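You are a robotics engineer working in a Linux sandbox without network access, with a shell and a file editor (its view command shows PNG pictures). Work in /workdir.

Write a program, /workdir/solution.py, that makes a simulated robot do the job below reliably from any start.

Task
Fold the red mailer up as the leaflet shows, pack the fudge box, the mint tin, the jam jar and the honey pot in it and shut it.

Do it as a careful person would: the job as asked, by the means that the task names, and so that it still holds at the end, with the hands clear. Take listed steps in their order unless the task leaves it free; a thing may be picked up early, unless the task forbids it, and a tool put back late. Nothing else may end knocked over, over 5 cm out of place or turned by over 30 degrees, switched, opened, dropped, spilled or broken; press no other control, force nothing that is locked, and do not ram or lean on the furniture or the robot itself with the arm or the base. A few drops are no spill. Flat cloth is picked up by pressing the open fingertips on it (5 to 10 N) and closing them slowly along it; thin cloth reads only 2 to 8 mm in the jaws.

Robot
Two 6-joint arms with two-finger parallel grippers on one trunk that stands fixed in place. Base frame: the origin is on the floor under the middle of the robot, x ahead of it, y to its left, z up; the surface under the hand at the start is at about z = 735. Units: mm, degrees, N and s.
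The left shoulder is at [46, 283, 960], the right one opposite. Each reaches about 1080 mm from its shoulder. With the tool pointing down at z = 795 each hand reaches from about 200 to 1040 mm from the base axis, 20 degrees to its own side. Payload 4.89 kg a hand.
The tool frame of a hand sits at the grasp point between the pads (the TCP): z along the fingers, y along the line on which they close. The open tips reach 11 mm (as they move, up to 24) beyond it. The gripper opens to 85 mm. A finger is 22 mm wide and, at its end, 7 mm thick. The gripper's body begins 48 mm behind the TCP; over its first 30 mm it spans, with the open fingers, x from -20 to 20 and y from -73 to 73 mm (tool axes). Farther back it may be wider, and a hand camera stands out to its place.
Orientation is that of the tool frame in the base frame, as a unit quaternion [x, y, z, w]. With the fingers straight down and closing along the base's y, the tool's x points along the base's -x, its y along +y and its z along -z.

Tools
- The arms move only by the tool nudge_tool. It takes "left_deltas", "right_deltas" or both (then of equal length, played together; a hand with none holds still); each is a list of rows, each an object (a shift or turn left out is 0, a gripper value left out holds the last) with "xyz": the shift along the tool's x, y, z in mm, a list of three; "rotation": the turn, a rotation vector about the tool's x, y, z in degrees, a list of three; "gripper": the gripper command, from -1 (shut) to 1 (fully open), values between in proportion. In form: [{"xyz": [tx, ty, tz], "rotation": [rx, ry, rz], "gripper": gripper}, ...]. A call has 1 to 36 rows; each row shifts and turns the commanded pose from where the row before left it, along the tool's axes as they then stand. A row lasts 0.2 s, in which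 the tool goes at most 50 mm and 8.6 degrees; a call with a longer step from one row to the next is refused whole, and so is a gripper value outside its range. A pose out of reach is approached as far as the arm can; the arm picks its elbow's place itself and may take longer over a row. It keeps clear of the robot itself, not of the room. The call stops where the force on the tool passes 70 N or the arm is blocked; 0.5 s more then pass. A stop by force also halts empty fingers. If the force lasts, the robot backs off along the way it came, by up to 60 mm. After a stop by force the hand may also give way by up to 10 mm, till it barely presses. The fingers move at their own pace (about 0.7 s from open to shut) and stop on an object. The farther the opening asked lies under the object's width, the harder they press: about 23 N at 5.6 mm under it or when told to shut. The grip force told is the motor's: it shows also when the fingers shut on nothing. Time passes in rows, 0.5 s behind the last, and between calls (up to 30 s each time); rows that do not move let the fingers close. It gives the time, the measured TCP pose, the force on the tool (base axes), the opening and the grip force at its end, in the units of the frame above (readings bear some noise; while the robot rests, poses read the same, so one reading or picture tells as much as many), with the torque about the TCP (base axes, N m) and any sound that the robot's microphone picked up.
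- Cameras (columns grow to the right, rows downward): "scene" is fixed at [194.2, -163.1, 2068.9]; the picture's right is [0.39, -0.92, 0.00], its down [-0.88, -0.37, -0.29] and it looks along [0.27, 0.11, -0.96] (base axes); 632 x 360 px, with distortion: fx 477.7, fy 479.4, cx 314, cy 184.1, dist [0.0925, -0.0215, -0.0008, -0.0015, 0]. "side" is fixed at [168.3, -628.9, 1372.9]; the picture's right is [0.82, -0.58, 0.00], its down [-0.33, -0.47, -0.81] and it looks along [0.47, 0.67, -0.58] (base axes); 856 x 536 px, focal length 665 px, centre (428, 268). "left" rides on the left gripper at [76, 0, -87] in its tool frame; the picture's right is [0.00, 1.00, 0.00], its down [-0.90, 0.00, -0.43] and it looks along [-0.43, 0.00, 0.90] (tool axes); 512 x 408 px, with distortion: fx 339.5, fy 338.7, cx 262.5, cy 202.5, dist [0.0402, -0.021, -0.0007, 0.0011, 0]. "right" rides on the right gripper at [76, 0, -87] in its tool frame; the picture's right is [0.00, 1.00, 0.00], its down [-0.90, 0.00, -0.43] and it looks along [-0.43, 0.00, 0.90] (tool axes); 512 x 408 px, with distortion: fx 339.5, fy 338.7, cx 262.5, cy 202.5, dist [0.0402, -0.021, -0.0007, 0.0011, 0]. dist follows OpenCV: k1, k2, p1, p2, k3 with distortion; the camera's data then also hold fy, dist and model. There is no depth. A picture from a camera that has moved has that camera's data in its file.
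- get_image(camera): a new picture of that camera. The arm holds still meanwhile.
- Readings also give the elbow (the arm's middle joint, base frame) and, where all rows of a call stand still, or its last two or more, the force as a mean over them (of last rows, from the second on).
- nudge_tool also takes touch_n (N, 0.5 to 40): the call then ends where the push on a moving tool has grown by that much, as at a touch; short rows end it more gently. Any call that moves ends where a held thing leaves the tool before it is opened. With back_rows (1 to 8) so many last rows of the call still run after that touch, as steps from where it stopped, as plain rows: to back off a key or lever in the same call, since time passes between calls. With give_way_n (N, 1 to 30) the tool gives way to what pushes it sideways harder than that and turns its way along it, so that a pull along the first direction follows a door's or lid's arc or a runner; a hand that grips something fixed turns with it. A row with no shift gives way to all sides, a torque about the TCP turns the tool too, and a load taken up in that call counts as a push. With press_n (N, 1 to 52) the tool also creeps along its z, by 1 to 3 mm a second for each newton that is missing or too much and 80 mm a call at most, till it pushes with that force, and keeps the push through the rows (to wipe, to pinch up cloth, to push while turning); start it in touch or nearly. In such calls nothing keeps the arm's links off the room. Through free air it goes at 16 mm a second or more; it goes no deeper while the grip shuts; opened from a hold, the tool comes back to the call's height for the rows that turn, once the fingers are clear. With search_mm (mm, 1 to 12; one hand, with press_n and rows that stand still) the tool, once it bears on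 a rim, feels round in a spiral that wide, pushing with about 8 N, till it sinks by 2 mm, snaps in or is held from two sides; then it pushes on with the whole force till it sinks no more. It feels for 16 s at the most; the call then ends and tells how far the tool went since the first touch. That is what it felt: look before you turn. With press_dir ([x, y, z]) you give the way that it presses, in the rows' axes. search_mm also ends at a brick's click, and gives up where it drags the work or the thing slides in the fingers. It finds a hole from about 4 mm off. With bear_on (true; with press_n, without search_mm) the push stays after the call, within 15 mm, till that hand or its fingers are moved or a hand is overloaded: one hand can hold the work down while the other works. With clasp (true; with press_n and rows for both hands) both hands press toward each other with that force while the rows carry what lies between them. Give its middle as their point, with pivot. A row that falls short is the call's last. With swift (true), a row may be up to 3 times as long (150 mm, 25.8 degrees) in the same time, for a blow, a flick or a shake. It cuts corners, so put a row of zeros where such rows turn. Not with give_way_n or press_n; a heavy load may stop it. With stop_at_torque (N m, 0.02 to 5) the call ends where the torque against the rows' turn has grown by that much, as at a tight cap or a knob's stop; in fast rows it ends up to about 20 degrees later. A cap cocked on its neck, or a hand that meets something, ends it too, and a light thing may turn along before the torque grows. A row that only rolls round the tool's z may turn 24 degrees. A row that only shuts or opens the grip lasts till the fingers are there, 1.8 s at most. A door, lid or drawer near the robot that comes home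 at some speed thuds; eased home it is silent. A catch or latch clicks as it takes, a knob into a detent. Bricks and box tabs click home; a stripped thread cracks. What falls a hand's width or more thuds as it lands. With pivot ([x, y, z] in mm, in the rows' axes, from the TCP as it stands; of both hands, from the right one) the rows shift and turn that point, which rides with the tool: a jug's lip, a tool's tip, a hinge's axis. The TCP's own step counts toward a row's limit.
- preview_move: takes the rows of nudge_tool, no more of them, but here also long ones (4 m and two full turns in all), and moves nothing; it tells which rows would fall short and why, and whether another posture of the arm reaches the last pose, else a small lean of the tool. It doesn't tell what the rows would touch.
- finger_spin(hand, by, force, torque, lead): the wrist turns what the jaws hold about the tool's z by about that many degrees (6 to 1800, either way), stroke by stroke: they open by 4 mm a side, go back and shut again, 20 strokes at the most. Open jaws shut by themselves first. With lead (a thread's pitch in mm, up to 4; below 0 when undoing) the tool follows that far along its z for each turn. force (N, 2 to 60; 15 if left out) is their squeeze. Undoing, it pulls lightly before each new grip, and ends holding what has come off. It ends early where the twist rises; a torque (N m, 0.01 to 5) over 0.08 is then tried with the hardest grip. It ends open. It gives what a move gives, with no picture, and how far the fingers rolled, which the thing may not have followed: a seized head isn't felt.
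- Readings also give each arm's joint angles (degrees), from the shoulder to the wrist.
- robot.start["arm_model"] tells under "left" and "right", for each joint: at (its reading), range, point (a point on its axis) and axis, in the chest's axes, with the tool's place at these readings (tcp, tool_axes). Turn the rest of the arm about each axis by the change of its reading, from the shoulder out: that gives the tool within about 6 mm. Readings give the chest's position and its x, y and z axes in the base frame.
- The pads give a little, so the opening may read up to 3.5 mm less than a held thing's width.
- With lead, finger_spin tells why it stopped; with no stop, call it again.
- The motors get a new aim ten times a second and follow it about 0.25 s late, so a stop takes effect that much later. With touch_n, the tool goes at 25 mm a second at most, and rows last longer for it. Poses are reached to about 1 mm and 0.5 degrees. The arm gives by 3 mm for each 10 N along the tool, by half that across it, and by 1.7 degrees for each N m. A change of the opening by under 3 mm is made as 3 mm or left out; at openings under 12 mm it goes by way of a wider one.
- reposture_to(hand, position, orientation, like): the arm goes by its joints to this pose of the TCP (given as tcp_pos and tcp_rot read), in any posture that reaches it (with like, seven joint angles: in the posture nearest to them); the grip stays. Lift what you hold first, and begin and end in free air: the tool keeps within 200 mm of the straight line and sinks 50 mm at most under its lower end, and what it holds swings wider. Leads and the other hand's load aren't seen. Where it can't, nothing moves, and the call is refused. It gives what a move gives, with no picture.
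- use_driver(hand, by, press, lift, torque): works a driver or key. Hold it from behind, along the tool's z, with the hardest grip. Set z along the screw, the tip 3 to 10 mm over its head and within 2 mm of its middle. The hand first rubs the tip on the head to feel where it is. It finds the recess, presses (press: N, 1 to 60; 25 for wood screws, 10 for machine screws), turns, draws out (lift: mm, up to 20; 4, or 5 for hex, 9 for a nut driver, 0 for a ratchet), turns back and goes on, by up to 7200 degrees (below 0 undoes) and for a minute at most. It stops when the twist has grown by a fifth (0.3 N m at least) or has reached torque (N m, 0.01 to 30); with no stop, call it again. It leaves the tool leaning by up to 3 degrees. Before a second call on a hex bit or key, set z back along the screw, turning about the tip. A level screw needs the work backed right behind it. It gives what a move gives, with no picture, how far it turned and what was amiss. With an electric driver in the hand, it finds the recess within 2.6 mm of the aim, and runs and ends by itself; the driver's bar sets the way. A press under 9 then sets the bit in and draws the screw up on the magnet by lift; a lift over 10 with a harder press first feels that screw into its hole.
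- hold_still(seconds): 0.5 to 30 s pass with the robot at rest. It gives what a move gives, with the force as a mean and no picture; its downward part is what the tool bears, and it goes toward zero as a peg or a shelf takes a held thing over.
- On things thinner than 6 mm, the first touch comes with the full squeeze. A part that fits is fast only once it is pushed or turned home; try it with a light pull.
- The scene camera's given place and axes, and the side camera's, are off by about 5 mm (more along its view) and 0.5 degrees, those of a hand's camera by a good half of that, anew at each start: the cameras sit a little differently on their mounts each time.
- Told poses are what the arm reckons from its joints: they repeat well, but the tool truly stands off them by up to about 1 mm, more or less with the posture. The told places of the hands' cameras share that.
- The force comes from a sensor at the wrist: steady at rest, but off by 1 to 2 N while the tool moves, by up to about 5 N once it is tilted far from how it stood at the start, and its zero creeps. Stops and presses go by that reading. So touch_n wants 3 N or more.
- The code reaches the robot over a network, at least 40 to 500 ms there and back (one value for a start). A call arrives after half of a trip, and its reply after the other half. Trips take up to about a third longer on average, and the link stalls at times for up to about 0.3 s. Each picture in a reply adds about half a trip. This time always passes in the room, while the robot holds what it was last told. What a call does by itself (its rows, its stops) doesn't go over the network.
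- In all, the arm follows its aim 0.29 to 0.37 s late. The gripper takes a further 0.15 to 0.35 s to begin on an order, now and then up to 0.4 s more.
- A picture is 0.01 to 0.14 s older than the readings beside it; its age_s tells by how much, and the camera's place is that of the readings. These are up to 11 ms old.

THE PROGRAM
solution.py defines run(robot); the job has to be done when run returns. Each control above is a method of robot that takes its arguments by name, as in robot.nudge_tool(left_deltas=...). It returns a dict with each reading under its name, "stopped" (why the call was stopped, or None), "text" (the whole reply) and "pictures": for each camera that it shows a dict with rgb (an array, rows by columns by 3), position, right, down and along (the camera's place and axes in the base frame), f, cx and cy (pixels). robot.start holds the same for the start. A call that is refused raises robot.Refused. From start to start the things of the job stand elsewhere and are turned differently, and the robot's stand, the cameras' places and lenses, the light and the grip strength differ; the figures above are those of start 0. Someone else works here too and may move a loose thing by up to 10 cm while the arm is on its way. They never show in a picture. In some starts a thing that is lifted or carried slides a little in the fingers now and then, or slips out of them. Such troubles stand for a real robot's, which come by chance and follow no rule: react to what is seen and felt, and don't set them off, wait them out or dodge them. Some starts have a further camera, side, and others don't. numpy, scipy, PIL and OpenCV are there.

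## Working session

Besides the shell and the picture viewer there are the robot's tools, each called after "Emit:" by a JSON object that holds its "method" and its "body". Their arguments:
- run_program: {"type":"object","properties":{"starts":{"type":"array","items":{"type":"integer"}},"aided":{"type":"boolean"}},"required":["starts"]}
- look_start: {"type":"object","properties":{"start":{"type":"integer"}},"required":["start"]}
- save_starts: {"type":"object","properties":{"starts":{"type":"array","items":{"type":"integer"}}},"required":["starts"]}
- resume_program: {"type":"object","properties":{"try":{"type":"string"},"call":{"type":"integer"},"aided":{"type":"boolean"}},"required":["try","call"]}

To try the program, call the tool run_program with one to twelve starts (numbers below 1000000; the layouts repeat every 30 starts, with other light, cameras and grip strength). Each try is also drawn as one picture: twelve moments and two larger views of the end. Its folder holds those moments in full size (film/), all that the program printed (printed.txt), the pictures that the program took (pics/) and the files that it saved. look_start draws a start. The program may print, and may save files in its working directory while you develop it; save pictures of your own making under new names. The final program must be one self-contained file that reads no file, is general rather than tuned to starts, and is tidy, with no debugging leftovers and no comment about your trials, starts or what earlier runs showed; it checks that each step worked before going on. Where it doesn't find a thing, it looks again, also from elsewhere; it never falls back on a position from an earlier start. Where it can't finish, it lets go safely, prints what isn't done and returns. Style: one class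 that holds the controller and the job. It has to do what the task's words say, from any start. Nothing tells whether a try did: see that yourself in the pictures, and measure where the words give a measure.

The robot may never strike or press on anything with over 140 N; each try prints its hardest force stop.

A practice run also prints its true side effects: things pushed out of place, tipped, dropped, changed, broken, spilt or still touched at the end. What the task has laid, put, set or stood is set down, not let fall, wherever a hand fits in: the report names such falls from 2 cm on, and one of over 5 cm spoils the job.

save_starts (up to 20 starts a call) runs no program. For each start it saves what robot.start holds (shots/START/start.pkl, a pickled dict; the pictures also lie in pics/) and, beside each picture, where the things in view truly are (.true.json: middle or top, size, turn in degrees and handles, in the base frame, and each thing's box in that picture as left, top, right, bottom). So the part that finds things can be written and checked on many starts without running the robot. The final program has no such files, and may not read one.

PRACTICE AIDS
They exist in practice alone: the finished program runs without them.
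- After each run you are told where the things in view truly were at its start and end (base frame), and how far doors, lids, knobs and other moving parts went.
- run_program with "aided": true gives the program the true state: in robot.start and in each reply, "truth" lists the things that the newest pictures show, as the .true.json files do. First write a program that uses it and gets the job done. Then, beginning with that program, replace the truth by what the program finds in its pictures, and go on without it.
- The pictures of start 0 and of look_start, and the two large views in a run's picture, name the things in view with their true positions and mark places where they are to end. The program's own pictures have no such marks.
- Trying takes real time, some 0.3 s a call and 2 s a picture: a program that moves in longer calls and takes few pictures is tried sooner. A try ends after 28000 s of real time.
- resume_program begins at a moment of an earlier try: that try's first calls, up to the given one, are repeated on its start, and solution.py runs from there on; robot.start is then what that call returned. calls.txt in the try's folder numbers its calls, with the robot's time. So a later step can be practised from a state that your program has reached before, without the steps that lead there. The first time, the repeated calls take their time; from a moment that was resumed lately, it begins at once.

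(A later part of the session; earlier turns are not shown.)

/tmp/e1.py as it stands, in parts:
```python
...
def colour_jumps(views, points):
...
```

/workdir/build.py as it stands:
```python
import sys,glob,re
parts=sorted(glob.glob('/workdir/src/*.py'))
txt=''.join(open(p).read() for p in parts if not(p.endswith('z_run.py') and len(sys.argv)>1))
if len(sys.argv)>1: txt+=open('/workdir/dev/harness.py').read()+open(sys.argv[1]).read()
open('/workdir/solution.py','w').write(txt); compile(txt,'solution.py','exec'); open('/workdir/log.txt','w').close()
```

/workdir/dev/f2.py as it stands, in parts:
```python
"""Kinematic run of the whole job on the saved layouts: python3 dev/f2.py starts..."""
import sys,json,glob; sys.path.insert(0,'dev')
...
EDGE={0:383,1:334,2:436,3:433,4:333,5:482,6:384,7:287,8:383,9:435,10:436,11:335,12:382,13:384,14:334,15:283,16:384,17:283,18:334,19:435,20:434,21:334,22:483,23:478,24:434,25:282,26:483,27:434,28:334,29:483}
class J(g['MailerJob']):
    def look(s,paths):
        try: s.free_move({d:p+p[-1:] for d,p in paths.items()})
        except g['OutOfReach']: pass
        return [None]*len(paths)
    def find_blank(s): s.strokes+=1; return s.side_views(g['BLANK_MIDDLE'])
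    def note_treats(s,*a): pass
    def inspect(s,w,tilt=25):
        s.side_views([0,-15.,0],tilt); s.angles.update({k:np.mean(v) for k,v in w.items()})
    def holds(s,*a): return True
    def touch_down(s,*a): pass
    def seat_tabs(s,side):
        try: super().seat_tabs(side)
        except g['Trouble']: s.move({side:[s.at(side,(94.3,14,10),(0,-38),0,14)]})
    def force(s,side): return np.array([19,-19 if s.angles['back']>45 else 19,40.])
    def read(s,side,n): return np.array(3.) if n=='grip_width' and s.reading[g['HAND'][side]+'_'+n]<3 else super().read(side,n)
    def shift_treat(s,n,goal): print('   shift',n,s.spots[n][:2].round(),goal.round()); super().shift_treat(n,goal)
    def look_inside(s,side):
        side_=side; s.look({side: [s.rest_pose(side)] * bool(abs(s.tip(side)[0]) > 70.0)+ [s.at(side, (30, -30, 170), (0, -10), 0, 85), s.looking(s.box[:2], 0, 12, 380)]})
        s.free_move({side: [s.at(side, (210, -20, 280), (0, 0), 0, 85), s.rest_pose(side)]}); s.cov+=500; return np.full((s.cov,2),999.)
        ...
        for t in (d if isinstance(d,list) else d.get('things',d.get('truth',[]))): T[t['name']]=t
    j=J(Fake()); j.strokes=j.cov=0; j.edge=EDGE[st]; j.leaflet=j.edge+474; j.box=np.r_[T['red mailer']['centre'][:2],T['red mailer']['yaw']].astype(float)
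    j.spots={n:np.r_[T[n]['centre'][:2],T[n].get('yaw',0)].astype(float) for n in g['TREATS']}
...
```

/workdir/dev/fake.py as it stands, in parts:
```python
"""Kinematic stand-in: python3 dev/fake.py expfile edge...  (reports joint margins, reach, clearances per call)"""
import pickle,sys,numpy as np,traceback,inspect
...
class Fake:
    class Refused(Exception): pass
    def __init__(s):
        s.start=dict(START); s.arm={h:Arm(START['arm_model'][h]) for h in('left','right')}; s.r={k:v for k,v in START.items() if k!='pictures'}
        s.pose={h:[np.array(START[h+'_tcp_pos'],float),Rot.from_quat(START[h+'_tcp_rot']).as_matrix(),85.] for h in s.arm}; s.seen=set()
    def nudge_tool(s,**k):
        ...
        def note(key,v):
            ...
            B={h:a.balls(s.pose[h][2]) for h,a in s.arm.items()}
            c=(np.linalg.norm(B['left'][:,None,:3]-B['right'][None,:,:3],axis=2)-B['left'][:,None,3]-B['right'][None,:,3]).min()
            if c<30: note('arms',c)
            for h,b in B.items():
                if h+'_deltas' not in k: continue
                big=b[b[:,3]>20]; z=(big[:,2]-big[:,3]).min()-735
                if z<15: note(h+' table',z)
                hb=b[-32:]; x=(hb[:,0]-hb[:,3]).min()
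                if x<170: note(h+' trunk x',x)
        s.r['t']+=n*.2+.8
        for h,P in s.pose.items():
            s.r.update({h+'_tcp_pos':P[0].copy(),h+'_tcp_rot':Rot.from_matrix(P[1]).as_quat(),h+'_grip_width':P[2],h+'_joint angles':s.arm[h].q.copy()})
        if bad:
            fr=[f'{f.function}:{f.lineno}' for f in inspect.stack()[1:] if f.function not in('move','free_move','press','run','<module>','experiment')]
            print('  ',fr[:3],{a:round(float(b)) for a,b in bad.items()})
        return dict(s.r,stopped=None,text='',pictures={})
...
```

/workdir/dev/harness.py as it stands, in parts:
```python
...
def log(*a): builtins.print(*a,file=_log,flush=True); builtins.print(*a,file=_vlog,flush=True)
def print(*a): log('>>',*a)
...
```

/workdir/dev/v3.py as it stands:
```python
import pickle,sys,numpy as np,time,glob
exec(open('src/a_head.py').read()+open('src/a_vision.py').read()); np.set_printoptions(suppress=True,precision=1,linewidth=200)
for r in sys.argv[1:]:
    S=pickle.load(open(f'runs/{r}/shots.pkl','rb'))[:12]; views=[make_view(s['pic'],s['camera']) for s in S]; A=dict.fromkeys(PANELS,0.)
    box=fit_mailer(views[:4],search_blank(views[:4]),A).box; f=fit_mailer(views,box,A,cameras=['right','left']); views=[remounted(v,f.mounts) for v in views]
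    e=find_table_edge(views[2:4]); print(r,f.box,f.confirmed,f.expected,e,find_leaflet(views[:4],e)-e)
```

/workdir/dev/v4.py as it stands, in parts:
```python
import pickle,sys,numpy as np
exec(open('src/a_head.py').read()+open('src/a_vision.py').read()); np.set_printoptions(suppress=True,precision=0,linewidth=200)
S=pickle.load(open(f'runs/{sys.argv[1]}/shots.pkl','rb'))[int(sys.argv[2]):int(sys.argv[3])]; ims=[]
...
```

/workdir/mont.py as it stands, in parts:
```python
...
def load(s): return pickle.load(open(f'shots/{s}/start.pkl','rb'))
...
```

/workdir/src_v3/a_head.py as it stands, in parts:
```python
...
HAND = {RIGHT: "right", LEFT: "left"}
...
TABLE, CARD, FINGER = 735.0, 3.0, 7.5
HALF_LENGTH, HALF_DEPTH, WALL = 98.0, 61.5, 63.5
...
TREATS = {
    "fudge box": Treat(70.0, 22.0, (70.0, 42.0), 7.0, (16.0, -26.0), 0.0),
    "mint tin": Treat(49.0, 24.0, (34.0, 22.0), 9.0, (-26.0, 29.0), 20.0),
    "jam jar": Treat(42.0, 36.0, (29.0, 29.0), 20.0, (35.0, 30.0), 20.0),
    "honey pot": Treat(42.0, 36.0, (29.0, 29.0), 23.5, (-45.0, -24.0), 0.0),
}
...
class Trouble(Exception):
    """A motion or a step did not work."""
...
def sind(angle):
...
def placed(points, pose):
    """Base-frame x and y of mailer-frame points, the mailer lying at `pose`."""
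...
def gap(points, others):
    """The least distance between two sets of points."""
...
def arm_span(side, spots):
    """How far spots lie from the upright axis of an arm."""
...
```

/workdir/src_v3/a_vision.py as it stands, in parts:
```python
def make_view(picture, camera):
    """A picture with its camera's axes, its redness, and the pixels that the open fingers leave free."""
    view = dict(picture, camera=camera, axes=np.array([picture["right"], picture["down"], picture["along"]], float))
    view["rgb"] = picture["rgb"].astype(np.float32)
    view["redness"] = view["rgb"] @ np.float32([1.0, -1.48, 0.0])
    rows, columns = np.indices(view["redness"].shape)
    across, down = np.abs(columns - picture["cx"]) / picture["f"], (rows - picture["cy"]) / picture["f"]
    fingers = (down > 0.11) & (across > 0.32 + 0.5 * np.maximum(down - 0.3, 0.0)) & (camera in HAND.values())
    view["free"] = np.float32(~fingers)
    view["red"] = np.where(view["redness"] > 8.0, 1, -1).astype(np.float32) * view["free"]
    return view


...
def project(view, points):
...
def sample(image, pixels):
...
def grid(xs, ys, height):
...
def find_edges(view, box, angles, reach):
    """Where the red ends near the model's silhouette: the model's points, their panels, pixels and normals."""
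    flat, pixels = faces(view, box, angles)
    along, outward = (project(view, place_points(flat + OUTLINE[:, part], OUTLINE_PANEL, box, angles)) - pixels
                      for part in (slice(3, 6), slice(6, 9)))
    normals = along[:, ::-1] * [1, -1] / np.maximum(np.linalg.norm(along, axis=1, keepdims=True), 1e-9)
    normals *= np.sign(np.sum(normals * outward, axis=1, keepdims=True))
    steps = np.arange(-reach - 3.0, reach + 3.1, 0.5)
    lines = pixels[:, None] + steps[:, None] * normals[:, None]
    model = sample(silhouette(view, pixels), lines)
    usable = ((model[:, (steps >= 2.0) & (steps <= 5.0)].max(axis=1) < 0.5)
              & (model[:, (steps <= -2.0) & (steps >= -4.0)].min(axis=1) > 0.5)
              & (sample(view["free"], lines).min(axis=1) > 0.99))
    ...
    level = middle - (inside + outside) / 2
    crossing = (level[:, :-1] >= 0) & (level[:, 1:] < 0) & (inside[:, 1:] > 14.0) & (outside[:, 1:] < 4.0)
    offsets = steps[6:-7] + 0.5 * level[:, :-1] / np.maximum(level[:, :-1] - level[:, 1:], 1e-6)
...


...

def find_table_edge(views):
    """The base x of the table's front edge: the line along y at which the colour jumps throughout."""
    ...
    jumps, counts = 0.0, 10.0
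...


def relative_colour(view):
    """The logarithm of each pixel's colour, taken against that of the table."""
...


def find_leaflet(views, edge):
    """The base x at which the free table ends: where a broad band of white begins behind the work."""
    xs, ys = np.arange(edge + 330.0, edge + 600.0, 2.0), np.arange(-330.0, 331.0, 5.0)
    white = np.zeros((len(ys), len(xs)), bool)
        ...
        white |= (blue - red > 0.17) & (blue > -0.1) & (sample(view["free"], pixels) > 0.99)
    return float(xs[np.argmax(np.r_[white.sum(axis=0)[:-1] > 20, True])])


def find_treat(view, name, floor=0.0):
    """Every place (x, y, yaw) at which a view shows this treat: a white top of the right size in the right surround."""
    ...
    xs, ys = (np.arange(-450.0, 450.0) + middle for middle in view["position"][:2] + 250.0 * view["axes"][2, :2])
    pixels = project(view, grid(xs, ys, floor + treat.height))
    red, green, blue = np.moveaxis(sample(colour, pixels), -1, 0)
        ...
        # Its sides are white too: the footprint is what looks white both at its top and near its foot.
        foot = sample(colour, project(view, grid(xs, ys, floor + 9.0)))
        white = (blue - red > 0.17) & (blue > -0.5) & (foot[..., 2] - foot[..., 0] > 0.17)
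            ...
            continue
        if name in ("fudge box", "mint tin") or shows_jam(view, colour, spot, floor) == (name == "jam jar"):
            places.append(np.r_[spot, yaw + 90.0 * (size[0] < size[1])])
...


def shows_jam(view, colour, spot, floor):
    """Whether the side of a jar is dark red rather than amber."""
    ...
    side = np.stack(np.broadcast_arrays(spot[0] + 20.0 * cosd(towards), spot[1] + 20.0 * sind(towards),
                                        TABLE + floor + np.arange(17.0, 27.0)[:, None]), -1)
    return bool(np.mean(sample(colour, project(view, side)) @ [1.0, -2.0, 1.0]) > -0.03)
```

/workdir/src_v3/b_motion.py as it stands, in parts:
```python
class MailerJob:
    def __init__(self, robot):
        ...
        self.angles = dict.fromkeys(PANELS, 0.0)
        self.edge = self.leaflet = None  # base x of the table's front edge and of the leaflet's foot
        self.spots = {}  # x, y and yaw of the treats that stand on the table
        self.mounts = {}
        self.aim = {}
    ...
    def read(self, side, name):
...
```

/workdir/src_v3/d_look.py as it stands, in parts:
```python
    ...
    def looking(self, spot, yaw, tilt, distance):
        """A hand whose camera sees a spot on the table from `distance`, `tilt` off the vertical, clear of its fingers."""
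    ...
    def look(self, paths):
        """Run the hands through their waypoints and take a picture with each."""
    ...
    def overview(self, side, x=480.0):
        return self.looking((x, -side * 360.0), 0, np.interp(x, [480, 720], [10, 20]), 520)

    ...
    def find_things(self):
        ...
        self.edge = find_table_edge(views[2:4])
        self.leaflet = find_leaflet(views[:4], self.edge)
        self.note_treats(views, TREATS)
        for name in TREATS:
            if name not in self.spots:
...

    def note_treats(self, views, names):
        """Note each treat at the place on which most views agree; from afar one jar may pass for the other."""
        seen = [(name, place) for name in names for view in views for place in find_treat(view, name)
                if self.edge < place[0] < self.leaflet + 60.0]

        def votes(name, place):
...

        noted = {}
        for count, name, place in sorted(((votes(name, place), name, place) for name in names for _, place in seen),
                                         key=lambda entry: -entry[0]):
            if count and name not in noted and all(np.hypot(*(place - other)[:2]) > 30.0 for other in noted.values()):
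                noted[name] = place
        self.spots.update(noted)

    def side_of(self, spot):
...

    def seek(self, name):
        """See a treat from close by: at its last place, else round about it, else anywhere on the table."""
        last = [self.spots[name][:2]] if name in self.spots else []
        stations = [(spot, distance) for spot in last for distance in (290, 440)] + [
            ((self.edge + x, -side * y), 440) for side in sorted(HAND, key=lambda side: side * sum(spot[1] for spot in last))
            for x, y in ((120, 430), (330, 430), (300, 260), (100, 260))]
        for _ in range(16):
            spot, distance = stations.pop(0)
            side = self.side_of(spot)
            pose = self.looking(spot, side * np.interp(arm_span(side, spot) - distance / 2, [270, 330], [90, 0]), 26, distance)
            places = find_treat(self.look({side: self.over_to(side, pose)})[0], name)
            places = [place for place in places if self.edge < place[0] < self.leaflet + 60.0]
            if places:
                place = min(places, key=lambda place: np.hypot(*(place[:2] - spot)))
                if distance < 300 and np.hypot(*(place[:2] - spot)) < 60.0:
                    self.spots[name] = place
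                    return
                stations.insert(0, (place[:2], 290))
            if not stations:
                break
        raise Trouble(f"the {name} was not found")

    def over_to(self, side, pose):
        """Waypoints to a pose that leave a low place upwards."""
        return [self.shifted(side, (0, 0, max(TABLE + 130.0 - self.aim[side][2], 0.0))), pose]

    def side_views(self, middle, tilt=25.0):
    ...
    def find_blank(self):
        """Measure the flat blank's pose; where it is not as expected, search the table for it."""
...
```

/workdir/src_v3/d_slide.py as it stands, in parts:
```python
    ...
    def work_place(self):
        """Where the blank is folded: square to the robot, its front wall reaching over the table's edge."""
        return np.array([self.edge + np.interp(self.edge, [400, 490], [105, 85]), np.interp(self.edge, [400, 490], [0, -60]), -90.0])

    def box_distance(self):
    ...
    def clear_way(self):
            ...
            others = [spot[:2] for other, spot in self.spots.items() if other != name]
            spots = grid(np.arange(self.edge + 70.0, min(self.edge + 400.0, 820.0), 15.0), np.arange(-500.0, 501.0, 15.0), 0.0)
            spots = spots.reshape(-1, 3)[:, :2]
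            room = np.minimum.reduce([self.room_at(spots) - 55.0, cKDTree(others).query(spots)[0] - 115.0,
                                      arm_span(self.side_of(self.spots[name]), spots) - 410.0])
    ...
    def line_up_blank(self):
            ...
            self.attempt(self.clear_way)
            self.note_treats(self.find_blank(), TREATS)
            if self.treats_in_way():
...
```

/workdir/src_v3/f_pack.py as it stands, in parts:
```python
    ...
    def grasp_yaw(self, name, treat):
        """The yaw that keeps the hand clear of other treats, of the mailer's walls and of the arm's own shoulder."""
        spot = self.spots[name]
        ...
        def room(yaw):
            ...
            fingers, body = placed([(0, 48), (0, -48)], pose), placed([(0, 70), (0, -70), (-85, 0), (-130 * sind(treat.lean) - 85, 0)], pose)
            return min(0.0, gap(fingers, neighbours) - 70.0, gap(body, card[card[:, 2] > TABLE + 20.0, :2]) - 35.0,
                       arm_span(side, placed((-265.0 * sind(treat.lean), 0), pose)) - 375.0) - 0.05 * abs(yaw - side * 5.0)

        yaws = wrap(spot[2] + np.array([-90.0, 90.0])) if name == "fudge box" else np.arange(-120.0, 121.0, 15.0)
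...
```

View /workdir/v0.png

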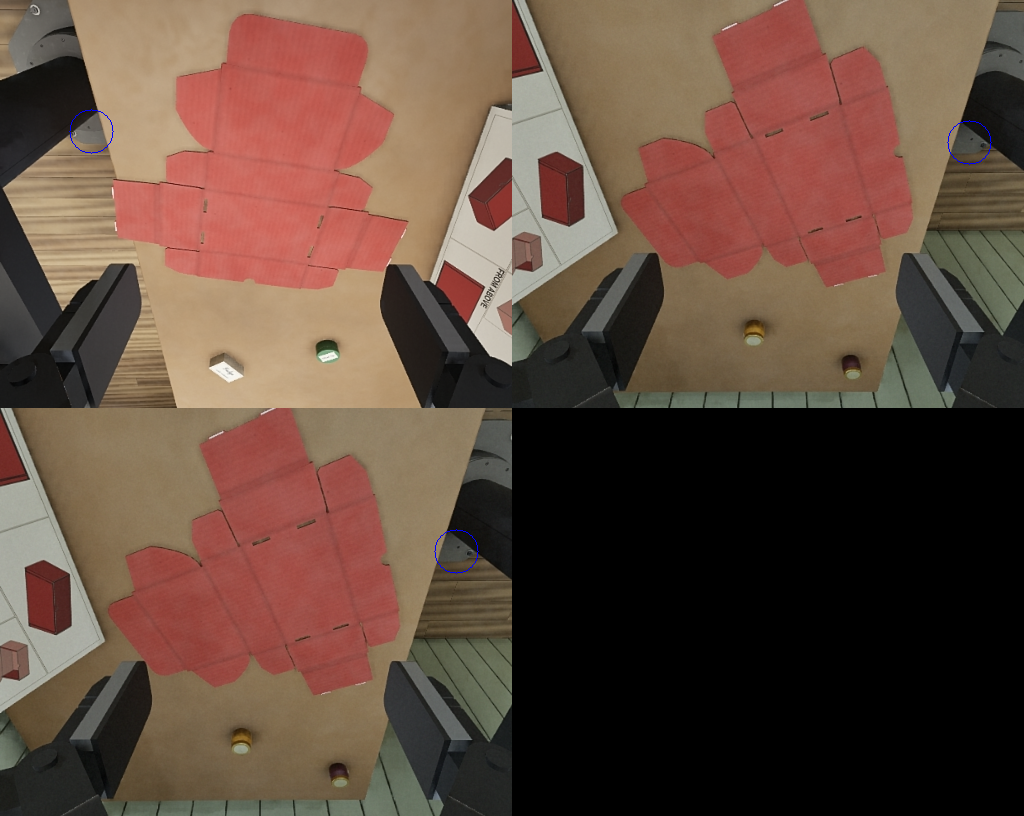

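```bash
cd /workdir && python3 - <<'EOF'
import re
def sub(path, old, new, count=1):
    t=open(path).read(); assert t.count(old)>=1,(path,old); 
    assert count==0 or t.count(old)==count,(path,old,t.count(old)); open(path,'w').write(t.replace(old,new))
V='src/a_vision.py'
sub(V,'np.float32([1.0, -1.48, 0.0])','np.float32([1.0, -2.1, 1.0])')
sub(V,'view["redness"] > 8.0','view["redness"] > 15.0')
sub(V,'(inside[:, 1:] > 14.0) & (outside[:, 1:] < 4.0)','(inside[:, 1:] > 22.0) & (outside[:, 1:] < 12.0)')
t=open(V).read(); a=t.index('def find_table_edge'); b=t.index('def relative_colour')
t=t[:a]+'''def colour_jumps(views, points):
    """How much the colour changes, all along it, across each column of a grid of points on the table."""
    jumps, counts = 0.0, 10.0
    for view in views:
        pixels = project(view, points)
        colour = np.log(cv2.blur(sample(view["rgb"], pixels), (3, 1)) + 10.0)
        free = sample(view["free"], pixels) > 0.99
        seen = free[:, 10:] & free[:, :-10]
        jump = np.minimum(np.linalg.norm(colour[:, 8:-2] - colour[:, 2:-8], axis=2), 0.25)
        jumps, counts = jumps + np.sum(seen * jump, axis=0), counts + seen.sum(axis=0)
    return np.pad(jumps / counts, 5)


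def find_table_edge(views):
    """The base x of the table's front edge."""
    xs = np.arange(235.0, 560.0)
    return float(xs[colour_jumps(views, grid(xs, np.arange(-480.0, 481.0, 8.0), 0.0)).argmax()])


def find_table_end(views, edge):
    """The base y of the table's left end, where a wall stands, or of the farthest table that matters."""
    ys = np.arange(480.0, 720.0)
    jumps = colour_jumps(views, grid(np.arange(edge + 20.0, edge + 450.0, 8.0), ys, 0.0).swapaxes(0, 1).copy())
    return float(ys[np.argmax(np.r_[jumps[:-1] > 0.14, True])])


'''+t[b:]
t=t.replace('np.arange(edge + 330.0, edge + 600.0, 2.0)','np.arange(edge + 400.0, edge + 600.0, 2.0)').replace('white.sum(axis=0)[:-1] > 20','white.sum(axis=0)[:-1] > 28')
t=t.replace('def find_treat(view, name, floor=0.0)','def find_treat(view, name)').replace('floor + treat.height','treat.height').replace('floor + 9.0','9.0').replace('shows_jam(view, colour, spot, floor)','shows_jam(view, colour, spot)').replace('TABLE + floor + np','TABLE + np')
open(V,'w').write(t)
sub('src/b_motion.py','''        self.edge = self.leaflet = None  # base x of the table's front edge and of the leaflet's foot
''','''        self.edge = self.leaflet = None  # base x of the table's front edge and of the leaflet's foot
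        self.end = None  # base y of the table's left end
''')
L='src/d_look.py'
sub(L,'-side * 360.0','-side * 345.0')
sub(L,'''        self.leaflet = find_leaflet(views[:4], self.edge)
        self.note_treats(views, TREATS)
''','''        self.end, self.leaflet = find_table_end(views[:4], self.edge), find_leaflet(views[:4], self.edge)
        self.note_treats(views)
''')
sub(L,'''    def note_treats(self, views, names):
        """Note each treat at the place on which most views agree; from afar one jar may pass for the other."""
        seen = [(name, place) for name in names for view in views for place in find_treat(view, name)
                if self.edge < place[0] < self.leaflet + 60.0]
''','''    def sightings(self, views, name):
        """The places on the table at which the views show a treat."""
        return [place for view in views for place in find_treat(view, name)
                if self.edge + 20.0 < place[0] < self.leaflet + 60.0 and place[1] < self.end - 20.0]

    def note_treats(self, views):
        """Note each treat at the place on which most views agree; from afar one jar may pass for the other."""
        seen = [(name, place) for name in TREATS for place in self.sightings(views, name)]
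''')
sub(L,'''        noted = {}
        for count, name, place in sorted(((votes(name, place), name, place) for name in names for _, place in seen),
                                         key=lambda entry: -entry[0]):
            if count and name not in noted and all(np.hypot(*(place - other)[:2]) > 30.0 for other in noted.values()):
                noted[name] = place
        self.spots.update(noted)
''','''        for name, place in sorted(((name, place) for name in TREATS for _, place in seen), key=lambda entry: -votes(*entry)):
            if name not in self.spots and votes(name, place) and self.is_vacant(place):
                self.spots[name] = place

    def is_vacant(self, place):
        return all(np.hypot(*(place - spot)[:2]) > 25.0 for spot in self.spots.values())

    def follow_treats(self, views):
        """Where the views show a treat at a new place, seek it and its like from close by."""
        moved = {TREATS[name].label for name in TREATS if any(map(self.is_vacant, self.sightings(views, name)))}
        for name in TREATS:
            if TREATS[name].label in moved:
                self.seek(name)
''')
t=open(L).read(); a=t.index('    def seek('); b=t.index('    def over_to')
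t=t[:a]+'''    def seek(self, name):
        """See a treat from close by: at its last place, else round about it, else anywhere on the table."""
        last = [self.spots[name][:2]] if name in self.spots else []
        sides = sorted(HAND, key=lambda side: side * sum(spot[1] for spot in last))
        stations = [(spot, distance) for spot in last for distance in (290, 440)] + [
            ((self.edge + x, min(-side * y, self.end - 200.0)), 440)
            for side in sides for x, y in ((120, 430), (330, 430), (300, 240), (100, 240))]
        for _ in range(16):
            spot, distance = stations.pop(0)
            side = self.side_of(spot)
            # Near its own shoulder or the wall, the hand looks from the middle of the table.
            turn = max(np.interp(arm_span(side, spot) - distance / 2, [270, 330], [90, 0]),
                       np.interp(self.end - spot[1], [130, 180], [75, 0]))
            pose = self.looking(spot, -side * turn, 26, distance)
            places = self.sightings(self.look({side: self.over_to(side, pose)}), name)
            if places:
                place = min(places, key=lambda place: np.hypot(*(place[:2] - spot)))
                if distance < 300 and np.hypot(*(place[:2] - spot)) < 60.0:
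                    self.spots[name] = place
                    return
                stations.insert(0, (place[:2], 290))
            if not stations:
                break
        raise Trouble(f"the {name} was not found")

'''+t[b:]
open(L,'w').write(t)
S='src/d_slide.py'
sub(S,'''        return np.array([self.edge + np.interp(self.edge, [400, 490], [105, 85]), np.interp(self.edge, [400, 490], [0, -60]), -90.0])
''','''        far = np.interp(self.edge, [400, 490], [0, 1])
        return np.array([self.edge + 105.0 - 20.0 * far, min(-60.0 * far, self.end - 600.0), -90.0])
''')
sub(S,'self.note_treats(self.find_blank(), TREATS)','self.follow_treats(self.find_blank())')
sub(S,'''            spots = grid(np.arange(self.edge + 70.0, min(self.edge + 400.0, 820.0), 15.0), np.arange(-500.0, 501.0, 15.0), 0.0)
            spots = spots.reshape(-1, 3)[:, :2]
''','''            spots = grid(np.arange(self.edge + 70.0, min(self.edge + 400.0, 820.0), 15.0),
                         np.arange(-530.0, min(self.end - 150.0, 501.0), 15.0), 0.0).reshape(-1, 3)[:, :2]
''')
P='src/f_pack.py'
sub(P,'''            return min(0.0, gap(fingers, neighbours) - 70.0, gap(body, card[card[:, 2] > TABLE + 20.0, :2]) - 35.0,
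                       arm_span(side, placed((-265.0 * sind(treat.lean), 0), pose)) - 375.0) - 0.05 * abs(yaw - side * 5.0)
''','''            wrist = placed((-265.0 * sind(treat.lean), 0), pose)
            return min(0.0, gap(fingers, neighbours) - 70.0, gap(body, card[card[:, 2] > TABLE + 20.0, :2]) - 35.0,
                       arm_span(side, wrist) - 375.0, 3.0 * (self.end - wrist[1] - 150.0)) - 0.05 * abs(yaw + side * 5.0)
''')
sub(P,'clear of other treats, of the mailer\'s walls and of the arm\'s own shoulder','clear of other treats, the mailer, the arm\'s own shoulder and the wall')
# dev tools
sub('dev/f2.py','def note_treats(s,*a): pass','def follow_treats(s,*a): pass')
sub('dev/f2.py',"j.leaflet=j.edge+474;","j.leaflet=j.edge+474; j.end=Fake.END=END.get(st,535);")
sub('dev/f2.py',"class J(","END={0:582,1:585,3:635,4:585,5:533,6:687,7:719,8:579,9:680,10:630,11:579,13:719,14:585,17:636,18:635,21:531,25:534,26:683,28:533,29:528}\nEDGE.update({17:336,21:385})\nclass J(")
sub('dev/fake.py',"                if x<170: note(h+' trunk x',x)\n","                if x<170: note(h+' trunk x',x)\n                y=s.END+25-(b[:,1]+b[:,3]).max()\n                if y<30 and s.r['t']>3: note(h+' WALL',y)\n")
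sub('dev/fake.py',"    class Refused(Exception): pass\n","    class Refused(Exception): pass\n    END=900\n")
EOF
python3 build.py && python3 - <<'EOF'
import json,glob,numpy as np
for st in range(30):
    T={}
    for f in glob.glob(f'/workdir/shots/{st}/**/*.true.json',recursive=True):
        d=json.load(open(f))
        for t in (d if isinstance(d,list) else d.get('things',d.get('truth',[]))): T[t['name']]=t
    print(st,[np.round(T[n]['centre'][:2]).astype(int).tolist() for n in('red mailer','fudge box','mint tin','jam jar','honey pot')],round(T['red mailer']['yaw']),[ (n,T[n].get('centre')) for n in T if 'mailer' not in n and n not in('fudge box','mint tin','jam jar','honey pot')])
EOF
```

```text
0 [[537, -25], [611, -328], [505, -269], [706, 338], [602, 253]] -55 []
1 [[500, -107], [462, -394], [647, -473], [480, 255], [672, 173]] -62 []
2 [[613, 68], [650, -288], [505, -169], [618, 381], [487, 344]] -81 []
3 [[675, -59], [763, -297], [708, -396], [535, 239], [701, 291]] 0 []
4 [[673, -16], [474, -446], [690, -382], [433, 235], [533, 309]] 59 []
5 [[635, -77], [617, -511], [837, -344], [627, 256], [610, 177]] -58 []
6 [[542, 92], [472, -282], [700, -342], [788, 281], [697, 393]] -78 []
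7 [[498, -9], [586, -204], [455, -291], [627, 448], [603, 355]] 30 []
8 [[634, -87], [445, -455], [758, -290], [659, 313], [509, 289]] -23 []
9 [[649, 21], [500, -192], [599, -370], [594, 328], [632, 414]] -42 []
10 [[665, 45], [634, -293], [516, -197], [507, 243], [616, 383]] -160 []
11 [[490, -7], [703, -290], [458, -264], [430, 208], [628, 238]] -120 []
12 [[547, -91], [581, -454], [729, -276], [701, 261], [554, 241]] -13 []
13 [[646, 82], [471, -294], [457, -109], [727, 452], [529, 441]] -174 []
14 [[553, -126], [670, -396], [581, -334], [480, 210], [529, 375]] 8 []
15 [[468, -28], [649, -363], [644, -280], [423, 309], [624, 281]] -119 []
16 [[558, 51], [451, -223], [655, -218], [443, 316], [731, 262]] -82 []
17 [[484, -23], [399, -291], [447, -459], [398, 224], [472, 334]] -87 []
18 [[607, -13], [530, -286], [521, -416], [420, 199], [573, 313]] 99 []
19 [[710, -22], [613, -211], [621, -401], [515, 185], [529, 480]] -18 []
20 [[618, -79], [509, -356], [644, -367], [692, 266], [550, 293]] -122 []
21 [[573, -70], [490, -489], [568, -407], [426, 145], [536, 183]] -68 []
22 [[678, -37], [613, -371], [731, -385], [787, 156], [603, 346]] -73 []
23 [[612, -38], [820, -294], [570, -405], [611, 277], [839, 176]] -102 []
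24 [[632, -33], [790, -281], [729, -393], [521, 284], [605, 283]] -106 []
25 [[426, -87], [613, -439], [496, -323], [363, 159], [412, 335]] -104 [('leaflet', [892.0, -45.0, 868.0])]
26 [[703, 75], [806, -176], [698, -155], [827, 285], [694, 442]] 21 []
27 [[586, 3], [554, -336], [686, -459], [596, 293], [789, 211]] -116 []
28 [[606, -190], [450, -344], [625, -449], [403, 90], [584, 137]] -26 []
29 [[627, -70], [595, -334], [857, -343], [640, 252], [785, 184]] -105 []
```

```bash
cd /workdir && cat > /tmp/e3.py <<'EOF'
import pickle,sys,numpy as np,glob,json
exec(open('src/a_head.py').read()+open('src/a_vision.py').read()); np.set_printoptions(suppress=True,precision=2,linewidth=200)
E={};N={}
for st in range(30):
    s=pickle.load(open(f'shots/{st}/start.pkl','rb')); views=[make_view(p,c) for c,p in s['pictures'].items()]
    e=find_table_edge(views); E[st]=int(e); N[st]=int(find_table_end([v for v in views if v['camera'] in('scene','side')],e))
print(E);print(N)
EOF
python3 /tmp/e3.py; timeout 500 python3 dev/v3.py 061_start47 061_start56 061_start33 061_start51 061_start58 061_start55 059_start7 059_start13
```

```text
{0: 383, 1: 331, 2: 430, 3: 440, 4: 335, 5: 486, 6: 383, 7: 288, 8: 386, 9: 434, 10: 433, 11: 320, 12: 384, 13: 386, 14: 331, 15: 336, 16: 387, 17: 327, 18: 337, 19: 426, 20: 434, 21: 385, 22: 477, 23: 479, 24: 482, 25: 278, 26: 488, 27: 427, 28: 331, 29: 484}
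{0: 719, 1: 587, 2: 719, 3: 628, 4: 719, 5: 719, 6: 694, 7: 719, 8: 719, 9: 704, 10: 649, 11: 587, 12: 719, 13: 719, 14: 582, 15: 719, 16: 673, 17: 719, 18: 719, 19: 719, 20: 588, 21: 719, 22: 584, 23: 579, 24: 719, 25: 527, 26: 675, 27: 719, 28: 719, 29: 719}
061_start47 [485.7 -22.2 -86.7] [ 78  71  79  80 216 150 180  73 211 141 164  72] [ 78  71  81  80 216 151 183  73 212 146 181  75] 334.0 512.0
061_start56 [702.6  74.8  21.2] [ 50 123  32 170 198 131 191  53 199 148 205  73] [ 50 123  32 170 201 143 192  56 199 148 206  75] 480.0 572.0
061_start33 [675.6 -58.3  -0.1] [ 73 108  84 100 202 144 175  60 208 153 194  88] [ 73 108  84 100 203 145 175  60 208 154 194  89] 435.0 526.0
061_start51 [572.9 -69.  -68.6] [ 97  76  86  50 194 148 193  78 214 142 168  63] [ 97  80  87  59 194 148 194  79 215 145 168  64] 384.0 528.0
061_start58 [ 606.3 -190.3  -26.1] [118  63 169  32 203 143 169  82 199 110 188  82] [118  63 169  32 205 144 169  86 199 126 188  86] 335.0 526.0
061_start55 [ 427.   -86.3 -104. ] [ 66   6 121  78 211 156 179  69 196 149 189  71] [ 66   6 121  78 211 156 179  71 196 150 190  71] 289.0 508.0
059_start7 [498.1  -8.8  29.8] [ 33  61  73  92 201 154 191  66 205 153 195  67] [ 33  61  74  92 202 154 192  67 205 154 196  67] 287.0 498.0
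059_start13 [ 646.5   81.7 -173.8] [ 93  86  72 126 203 146 192  85 204 138 170  71] [ 93  86  73 126 203 146 192  87 204 141 170  71] 384.0 494.0
```

```bash
cd /workdir && cat > /tmp/e4.py <<'EOF'
import pickle,sys,numpy as np,glob,json
exec(open('src/a_head.py').read()+open('src/a_vision.py').read()); np.set_printoptions(suppress=True,precision=2,linewidth=200)
ims=[];done=set()
for f in sorted(glob.glob('runs/0*/shots.pkl'))[::-1]:
    st=int(f.split('start')[1].split('/')[0])
    if st%30 in done: continue
    S=pickle.load(open(f,'rb'))
    if len(S)<4 or 'survey' not in S[0]['who']: continue
    done.add(st%30); views=[make_view(s['pic'],s['camera']) for s in S[:4]]; edge=find_table_edge(views[2:4])
    xs, ys = np.arange(edge + 300.0, edge + 640.0, 2.0), np.arange(-400.0, 401.0, 4.0)
    white = np.zeros((len(ys), len(xs)), bool)
    for view in views:
        pixels = project(view, grid(xs, ys, 0.0))
        red, _, blue = np.moveaxis(sample(relative_colour(view), pixels), -1, 0)
        white |= (blue - red > 0.17) & (blue > -0.1) & (sample(view["free"], pixels) > 0.99)
    im=cv2.cvtColor(np.uint8(white)*255,cv2.COLOR_GRAY2BGR); l=find_leaflet(views,edge); im[:,int((l-xs[0])/2)]=(0,0,255); im[:,0]=(0,255,0); im[-1]=(0,255,0)
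    cv2.putText(im,f'{st} {l-edge:.0f}',(2,14),0,0.45,(0,255,255),1); ims.append(im)
while len(ims)%7: ims.append(ims[0]*0)
cv2.imwrite('v0.png',np.vstack([np.hstack(ims[i:i+7]) for i in range(0,len(ims),7)]))
EOF
python3 /tmp/e4.py
```

```text
(no output)
```

View /workdir/v0.png

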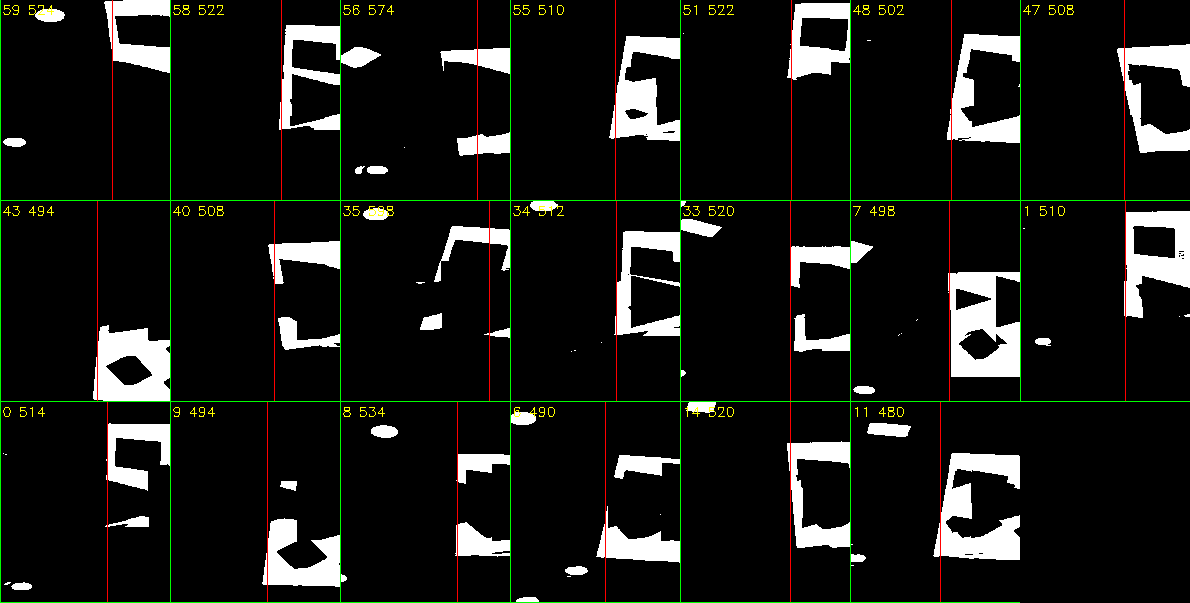

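```bash
cd /workdir && python3 - <<'EOF'
def sub(path, old, new):
    t=open(path).read(); assert t.count(old)==1,(path,old); open(path,'w').write(t.replace(old,new))
V='src/a_vision.py'
sub(V,'np.arange(edge + 400.0, edge + 600.0, 2.0), np.arange(-330.0, 331.0, 5.0)','np.arange(edge + 460.0, edge + 540.0, 2.0), np.arange(-400.0, 401.0, 5.0)')
sub(V,'white.sum(axis=0)[:-1] > 28','white.sum(axis=0)[:-1] > 8')
sub(V,'where a broad band of white begins behind the work','where the white of the leaflet begins behind the work')
sub('dev/f2.py','EDGE.update({17:336,21:385})','EDGE.update({17:336,21:385,15:335,24:482}); END.update({2:685,12:585,15:635,16:680,19:685,20:585,22:585,23:582,24:585,27:585})')
sub('dev/f2.py','j.edge+474','j.edge+(460 if "tight" in sys.argv else 490)')
EOF
python3 build.py && (timeout 550 python3 dev/f2.py all tight > /tmp/f2a.txt 2>&1; cut -c1-170 /tmp/f2a.txt | head -230)
```

```text
start 0 edge 383 [537. -25. -55.]
   shift fudge box [ 611. -328.] [ 693. -335.]
   shift honey pot [602. 253.] [588. 385.]
   shift mint tin [ 505. -269.] [ 498. -425.]
   strokes 1
start 1 edge 334 [ 500. -107.  -62.]
   shift jam jar [480. 255.] [479. 385.]
   shift fudge box [ 462. -394.] [ 479. -425.]
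   shift honey pot [672. 173.] [719. 265.]
   strokes 1
start 2 edge 436 [613.  68. -81.]
   shift fudge box [ 650. -288.] [ 701. -305.]
   shift honey pot [487. 344.] [506. 385.]
   shift mint tin [ 505. -169.] [ 506. -425.]
   strokes 1
start 3 edge 433 [675. -59.   0.]
   shift honey pot [701. 291.] [698. 325.]
   shift jam jar [535. 239.] [533. 385.]
   shift fudge box [ 763. -297.] [ 818. -335.]
   strokes 2
start 4 edge 333 [673. -16.  59.]
   shift honey pot [533. 309.] [538. 385.]
   shift jam jar [433. 235.] [688. 310.]
   strokes 3
start 5 edge 482 [635. -77. -58.]
   shift jam jar [627. 256.] [627. 340.]
   shift honey pot [610. 177.] [747. 235.]
   strokes 1
start 6 edge 384 [542.  92. -78.]
   shift fudge box [ 472. -282.] [ 484. -410.]
   shift jam jar [788. 281.] [769. 325.]
   strokes 1
start 7 edge 287 [498.  -9.  30.]
   shift honey pot [603. 355.] [522. 400.]
   shift mint tin [ 455. -291.] [ 477. -410.]
   shift fudge box [ 586. -204.] [ 672. -305.]
   strokes 3
start 8 edge 383 [634. -87. -23.]
   shift honey pot [509. 289.] [513. 385.]
   shift mint tin [ 758. -290.] [ 768. -350.]
   strokes 2
start 9 edge 435 [649.  21. -42.]
   shift mint tin [ 599. -370.] [ 595. -425.]
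   shift jam jar [594. 328.] [520. 385.]
   shift fudge box [ 500. -192.] [ 700. -380.]
   strokes 2
start 10 edge 436 [ 665.   45. -160.]
   shift fudge box [ 634. -293.] [ 701. -365.]
   shift mint tin [ 516. -197.] [ 521. -425.]
   shift jam jar [507. 243.] [506. 370.]
   strokes 2
start 11 edge 335 [ 490.   -7. -120.]
   shift fudge box [ 703. -290.] [ 705. -335.]
   shift mint tin [ 458. -264.] [ 480. -425.]
   shift honey pot [628. 238.] [690. 265.]
   shift jam jar [430. 208.] [480. 385.]
   strokes 1
start 12 edge 382 [547. -91. -13.]
   shift jam jar [701. 261.] [707. 310.]
   shift honey pot [554. 241.] [557. 385.]
   shift mint tin [ 729. -276.] [ 767. -320.]
   strokes 2
start 13 edge 384 [ 646.   82. -174.]
   shift fudge box [ 471. -294.] [ 484. -410.]
   shift mint tin [ 457. -109.] [ 679. -335.]
   strokes 2
start 14 edge 334 [ 553. -126.    8.]
   shift jam jar [480. 210.] [689. 295.]
   shift mint tin [ 581. -334.] [ 554. -425.]
   strokes 2
start 15 edge 335 [ 468.  -28. -119.]
   shift jam jar [423. 309.] [480. 400.]
   shift fudge box [ 649. -363.] [ 645. -410.]
   shift honey pot [624. 281.] [690. 295.]
   shift mint tin [ 644. -280.] [ 720. -335.]
   strokes 1
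start 16 edge 384 [558.  51. -82.]
   shift fudge box [ 451. -223.] [ 484. -410.]
   shift mint tin [ 655. -218.] [ 694. -290.]
   shift jam jar [443. 316.] [469. 400.]
   shift honey pot [731. 262.] [724. 295.]
   strokes 1
start 17 edge 336 [484. -23. -87.]
   shift honey pot [472. 334.] [481. 400.]
   shift fudge box [ 399. -291.] [ 556. -410.]
   shift jam jar [398. 224.] [601. 400.]
   strokes 1
start 18 edge 334 [607. -13.  99.]
   shift honey pot [573. 313.] [569. 400.]
   shift fudge box [ 530. -286.] [ 689. -335.]
   shift jam jar [420. 199.] [464. 430.]
   strokes 4
start 19 edge 435 [710. -22. -18.]
   shift jam jar [515. 185.] [595. 385.]
   shift fudge box [ 613. -211.] [ 745. -365.]
   strokes 2
start 20 edge 434 [ 618.  -79. -122.]
   shift honey pot [550. 293.] [549. 385.]
   shift jam jar [692. 266.] [729. 295.]
   shift mint tin [ 644. -367.] [ 639. -425.]
   shift fudge box [ 509. -356.] [ 504. -425.]
   strokes 1
start 21 edge 385 [573. -70. -68.]
   shift mint tin [ 568. -407.] [ 605. -470.]
   shift honey pot [536. 183.] [680. 220.]
   shift jam jar [426. 145.] [470. 340.]
   strokes 1
start 22 edge 483 [678. -37. -73.]
   shift fudge box [ 613. -371.] [ 613. -455.]
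   shift jam jar [787. 156.] [793. 235.]
   strokes 1
start 23 edge 478 [ 612.  -38. -102.]
   shift mint tin [ 570. -405.] [ 563. -455.]
   shift jam jar [611. 277.] [608. 355.]
   shift fudge box [ 820. -294.] [ 818. -335.]
   shift honey pot [839. 176.] [818. 235.]
   strokes 1
start 24 edge 482 [ 632.  -33. -106.]
   shift jam jar [521. 284.] [552. 385.]
   shift honey pot [605. 283.] [672. 355.]
   shift fudge box [ 790. -281.] [ 807. -320.]
   strokes 1
start 25 edge 282 [ 426.  -87. -104.]
   shift fudge box [ 613. -439.] [ 607. -470.]
   shift jam jar [363. 159.] [532. 340.]
   shift mint tin [ 496. -323.] [ 487. -470.]
   strokes 1
start 26 edge 483 [703.  75.  21.]
   shift honey pot [694. 442.] [718. 475.]
   shift fudge box [ 806. -176.] [ 808. -395.]
   shift mint tin [ 698. -155.] [ 703. -455.]
   strokes 3
start 27 edge 434 [ 586.    3. -116.]
   shift fudge box [ 554. -336.] [ 549. -425.]
   shift jam jar [596. 293.] [594. 385.]
   shift honey pot [789. 211.] [804. 265.]
   strokes 1
start 28 edge 334 [ 606. -190.  -26.]
   shift honey pot [584. 137.] [689. 250.]
   shift jam jar [403.  90.] [464. 340.]
   shift fudge box [ 450. -344.] [ 479. -470.]
   strokes 2
start 29 edge 483 [ 627.  -70. -105.]
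   shift jam jar [640. 252.] [643. 340.]
   shift fudge box [ 595. -334.] [ 598. -485.]
   shift honey pot [785. 184.] [808. 220.]
   strokes 1
```

```bash
cd /workdir && timeout 550 python3 dev/f2.py 25,28,21,1,7,5,26 full 2>&1 | grep -v shift | cut -c1-170
```

```text
start 25 edge 282 [ 426.  -87. -104.]
   strokes 1
   ['look:10', 'side_views:636', 'inspect:16'] {'right trunk x': 145}
   ['fold_front_wall:882', 'attempt:1208', 'achieve:1216'] {'right trunk x': 143}
   ['fold_front_wall:885', 'attempt:1208', 'achieve:1216'] {'right trunk x': 105, 'right j3': 15}
   ['raise_edge:813', 'fold_front_wall:886', 'attempt:1208'] {'right trunk x': 125}
   ['raise_edge:817', 'fold_front_wall:886', 'attempt:1208'] {'right trunk x': 129}
   ['raise_edge:827', 'fold_front_wall:886', 'attempt:1208'] {'right trunk x': 129}
   ['fold_front_wall:887', 'attempt:1208', 'achieve:1216'] {'right trunk x': 138}
   ['crease:834', 'fold_front_wall:892', 'attempt:1208'] {'right trunk x': 139}
   ['fold_front_wall:893', 'attempt:1208', 'achieve:1216'] {'right trunk x': 158}
   ['fold_front_wall:894', 'attempt:1208', 'achieve:1216'] {'right trunk x': 152}
   ['look:10', 'side_views:636', 'inspect:16'] {'right trunk x': 143}
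   ['push_back:904', 'fold_long_walls:1227'] {'right trunk x': 133}
   ['push_back:905', 'fold_long_walls:1227'] {'right trunk x': 141}
   ['look:10', 'side_views:636', 'inspect:16'] {'left WALL': 27}
start 28 edge 334 [ 606. -190.  -26.]
   strokes 2
   ['fold_front_wall:885', 'attempt:1208', 'achieve:1216'] {'right trunk x': 151}
   ['raise_edge:813', 'fold_front_wall:886', 'attempt:1208'] {'right trunk x': 170}
   ['look:10', 'side_views:636', 'inspect:16'] {'left WALL': 26}
start 21 edge 385 [573. -70. -68.]
   strokes 1
   ['crease_tuck:1161', 'shut_lid:1186', 'attempt:1208'] {'left trunk x': 167}
   ['tuck_in:1175', 'shut_lid:1187', 'attempt:1208'] {'left trunk x': 169}
   ['look:10', 'side_views:636', 'inspect:16'] {'left WALL': 27}
start 1 edge 334 [ 500. -107.  -62.]
   strokes 1
start 7 edge 287 [498.  -9.  30.]
   strokes 3
   ['hold:763', 'hold_side_strip:767', 'lift_lid:854'] {'left j3': 14}
   ['hold:764', 'hold_side_strip:767', 'lift_lid:854'] {'left j3': 14}
   ['let_go:780', 'fold_back_wall:874', 'attempt:1208'] {'left j3': 14}
   ['fold_front_wall:885', 'attempt:1208', 'achieve:1216'] {'right trunk x': 139}
   ['raise_edge:813', 'fold_front_wall:886', 'attempt:1208'] {'right trunk x': 139}
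   ['raise_edge:817', 'fold_front_wall:886', 'attempt:1208'] {'right trunk x': 142}
   ['raise_edge:827', 'fold_front_wall:886', 'attempt:1208'] {'right trunk x': 142}
   ['fold_front_wall:887', 'attempt:1208', 'achieve:1216'] {'right trunk x': 151}
   ['hold:763', 'hold_side_strip:767', 'fold_front_wall:891'] {'left j3': 14}
   ['hold:764', 'hold_side_strip:767', 'fold_front_wall:891'] {'left j3': 14}
   ['crease:834', 'fold_front_wall:892', 'attempt:1208'] {'right trunk x': 152}
   ['fold_front_wall:894', 'attempt:1208', 'achieve:1216'] {'right trunk x': 166}
   ['let_go:780', 'fold_front_wall:895', 'attempt:1208'] {'left j3': 14}
   ['push_back:904', 'fold_long_walls:1227'] {'right trunk x': 145}
   ['push_back:905', 'fold_long_walls:1227'] {'right trunk x': 153}
start 5 edge 482 [635. -77. -58.]
   strokes 1
   ['look:10', 'side_views:636', 'inspect:16'] {'left WALL': 23}
start 26 edge 483 [703.  75.  21.]
   strokes 3
   ['fold_back_wall:870', 'attempt:1208', 'achieve:1216'] {'right j3': 15}
```

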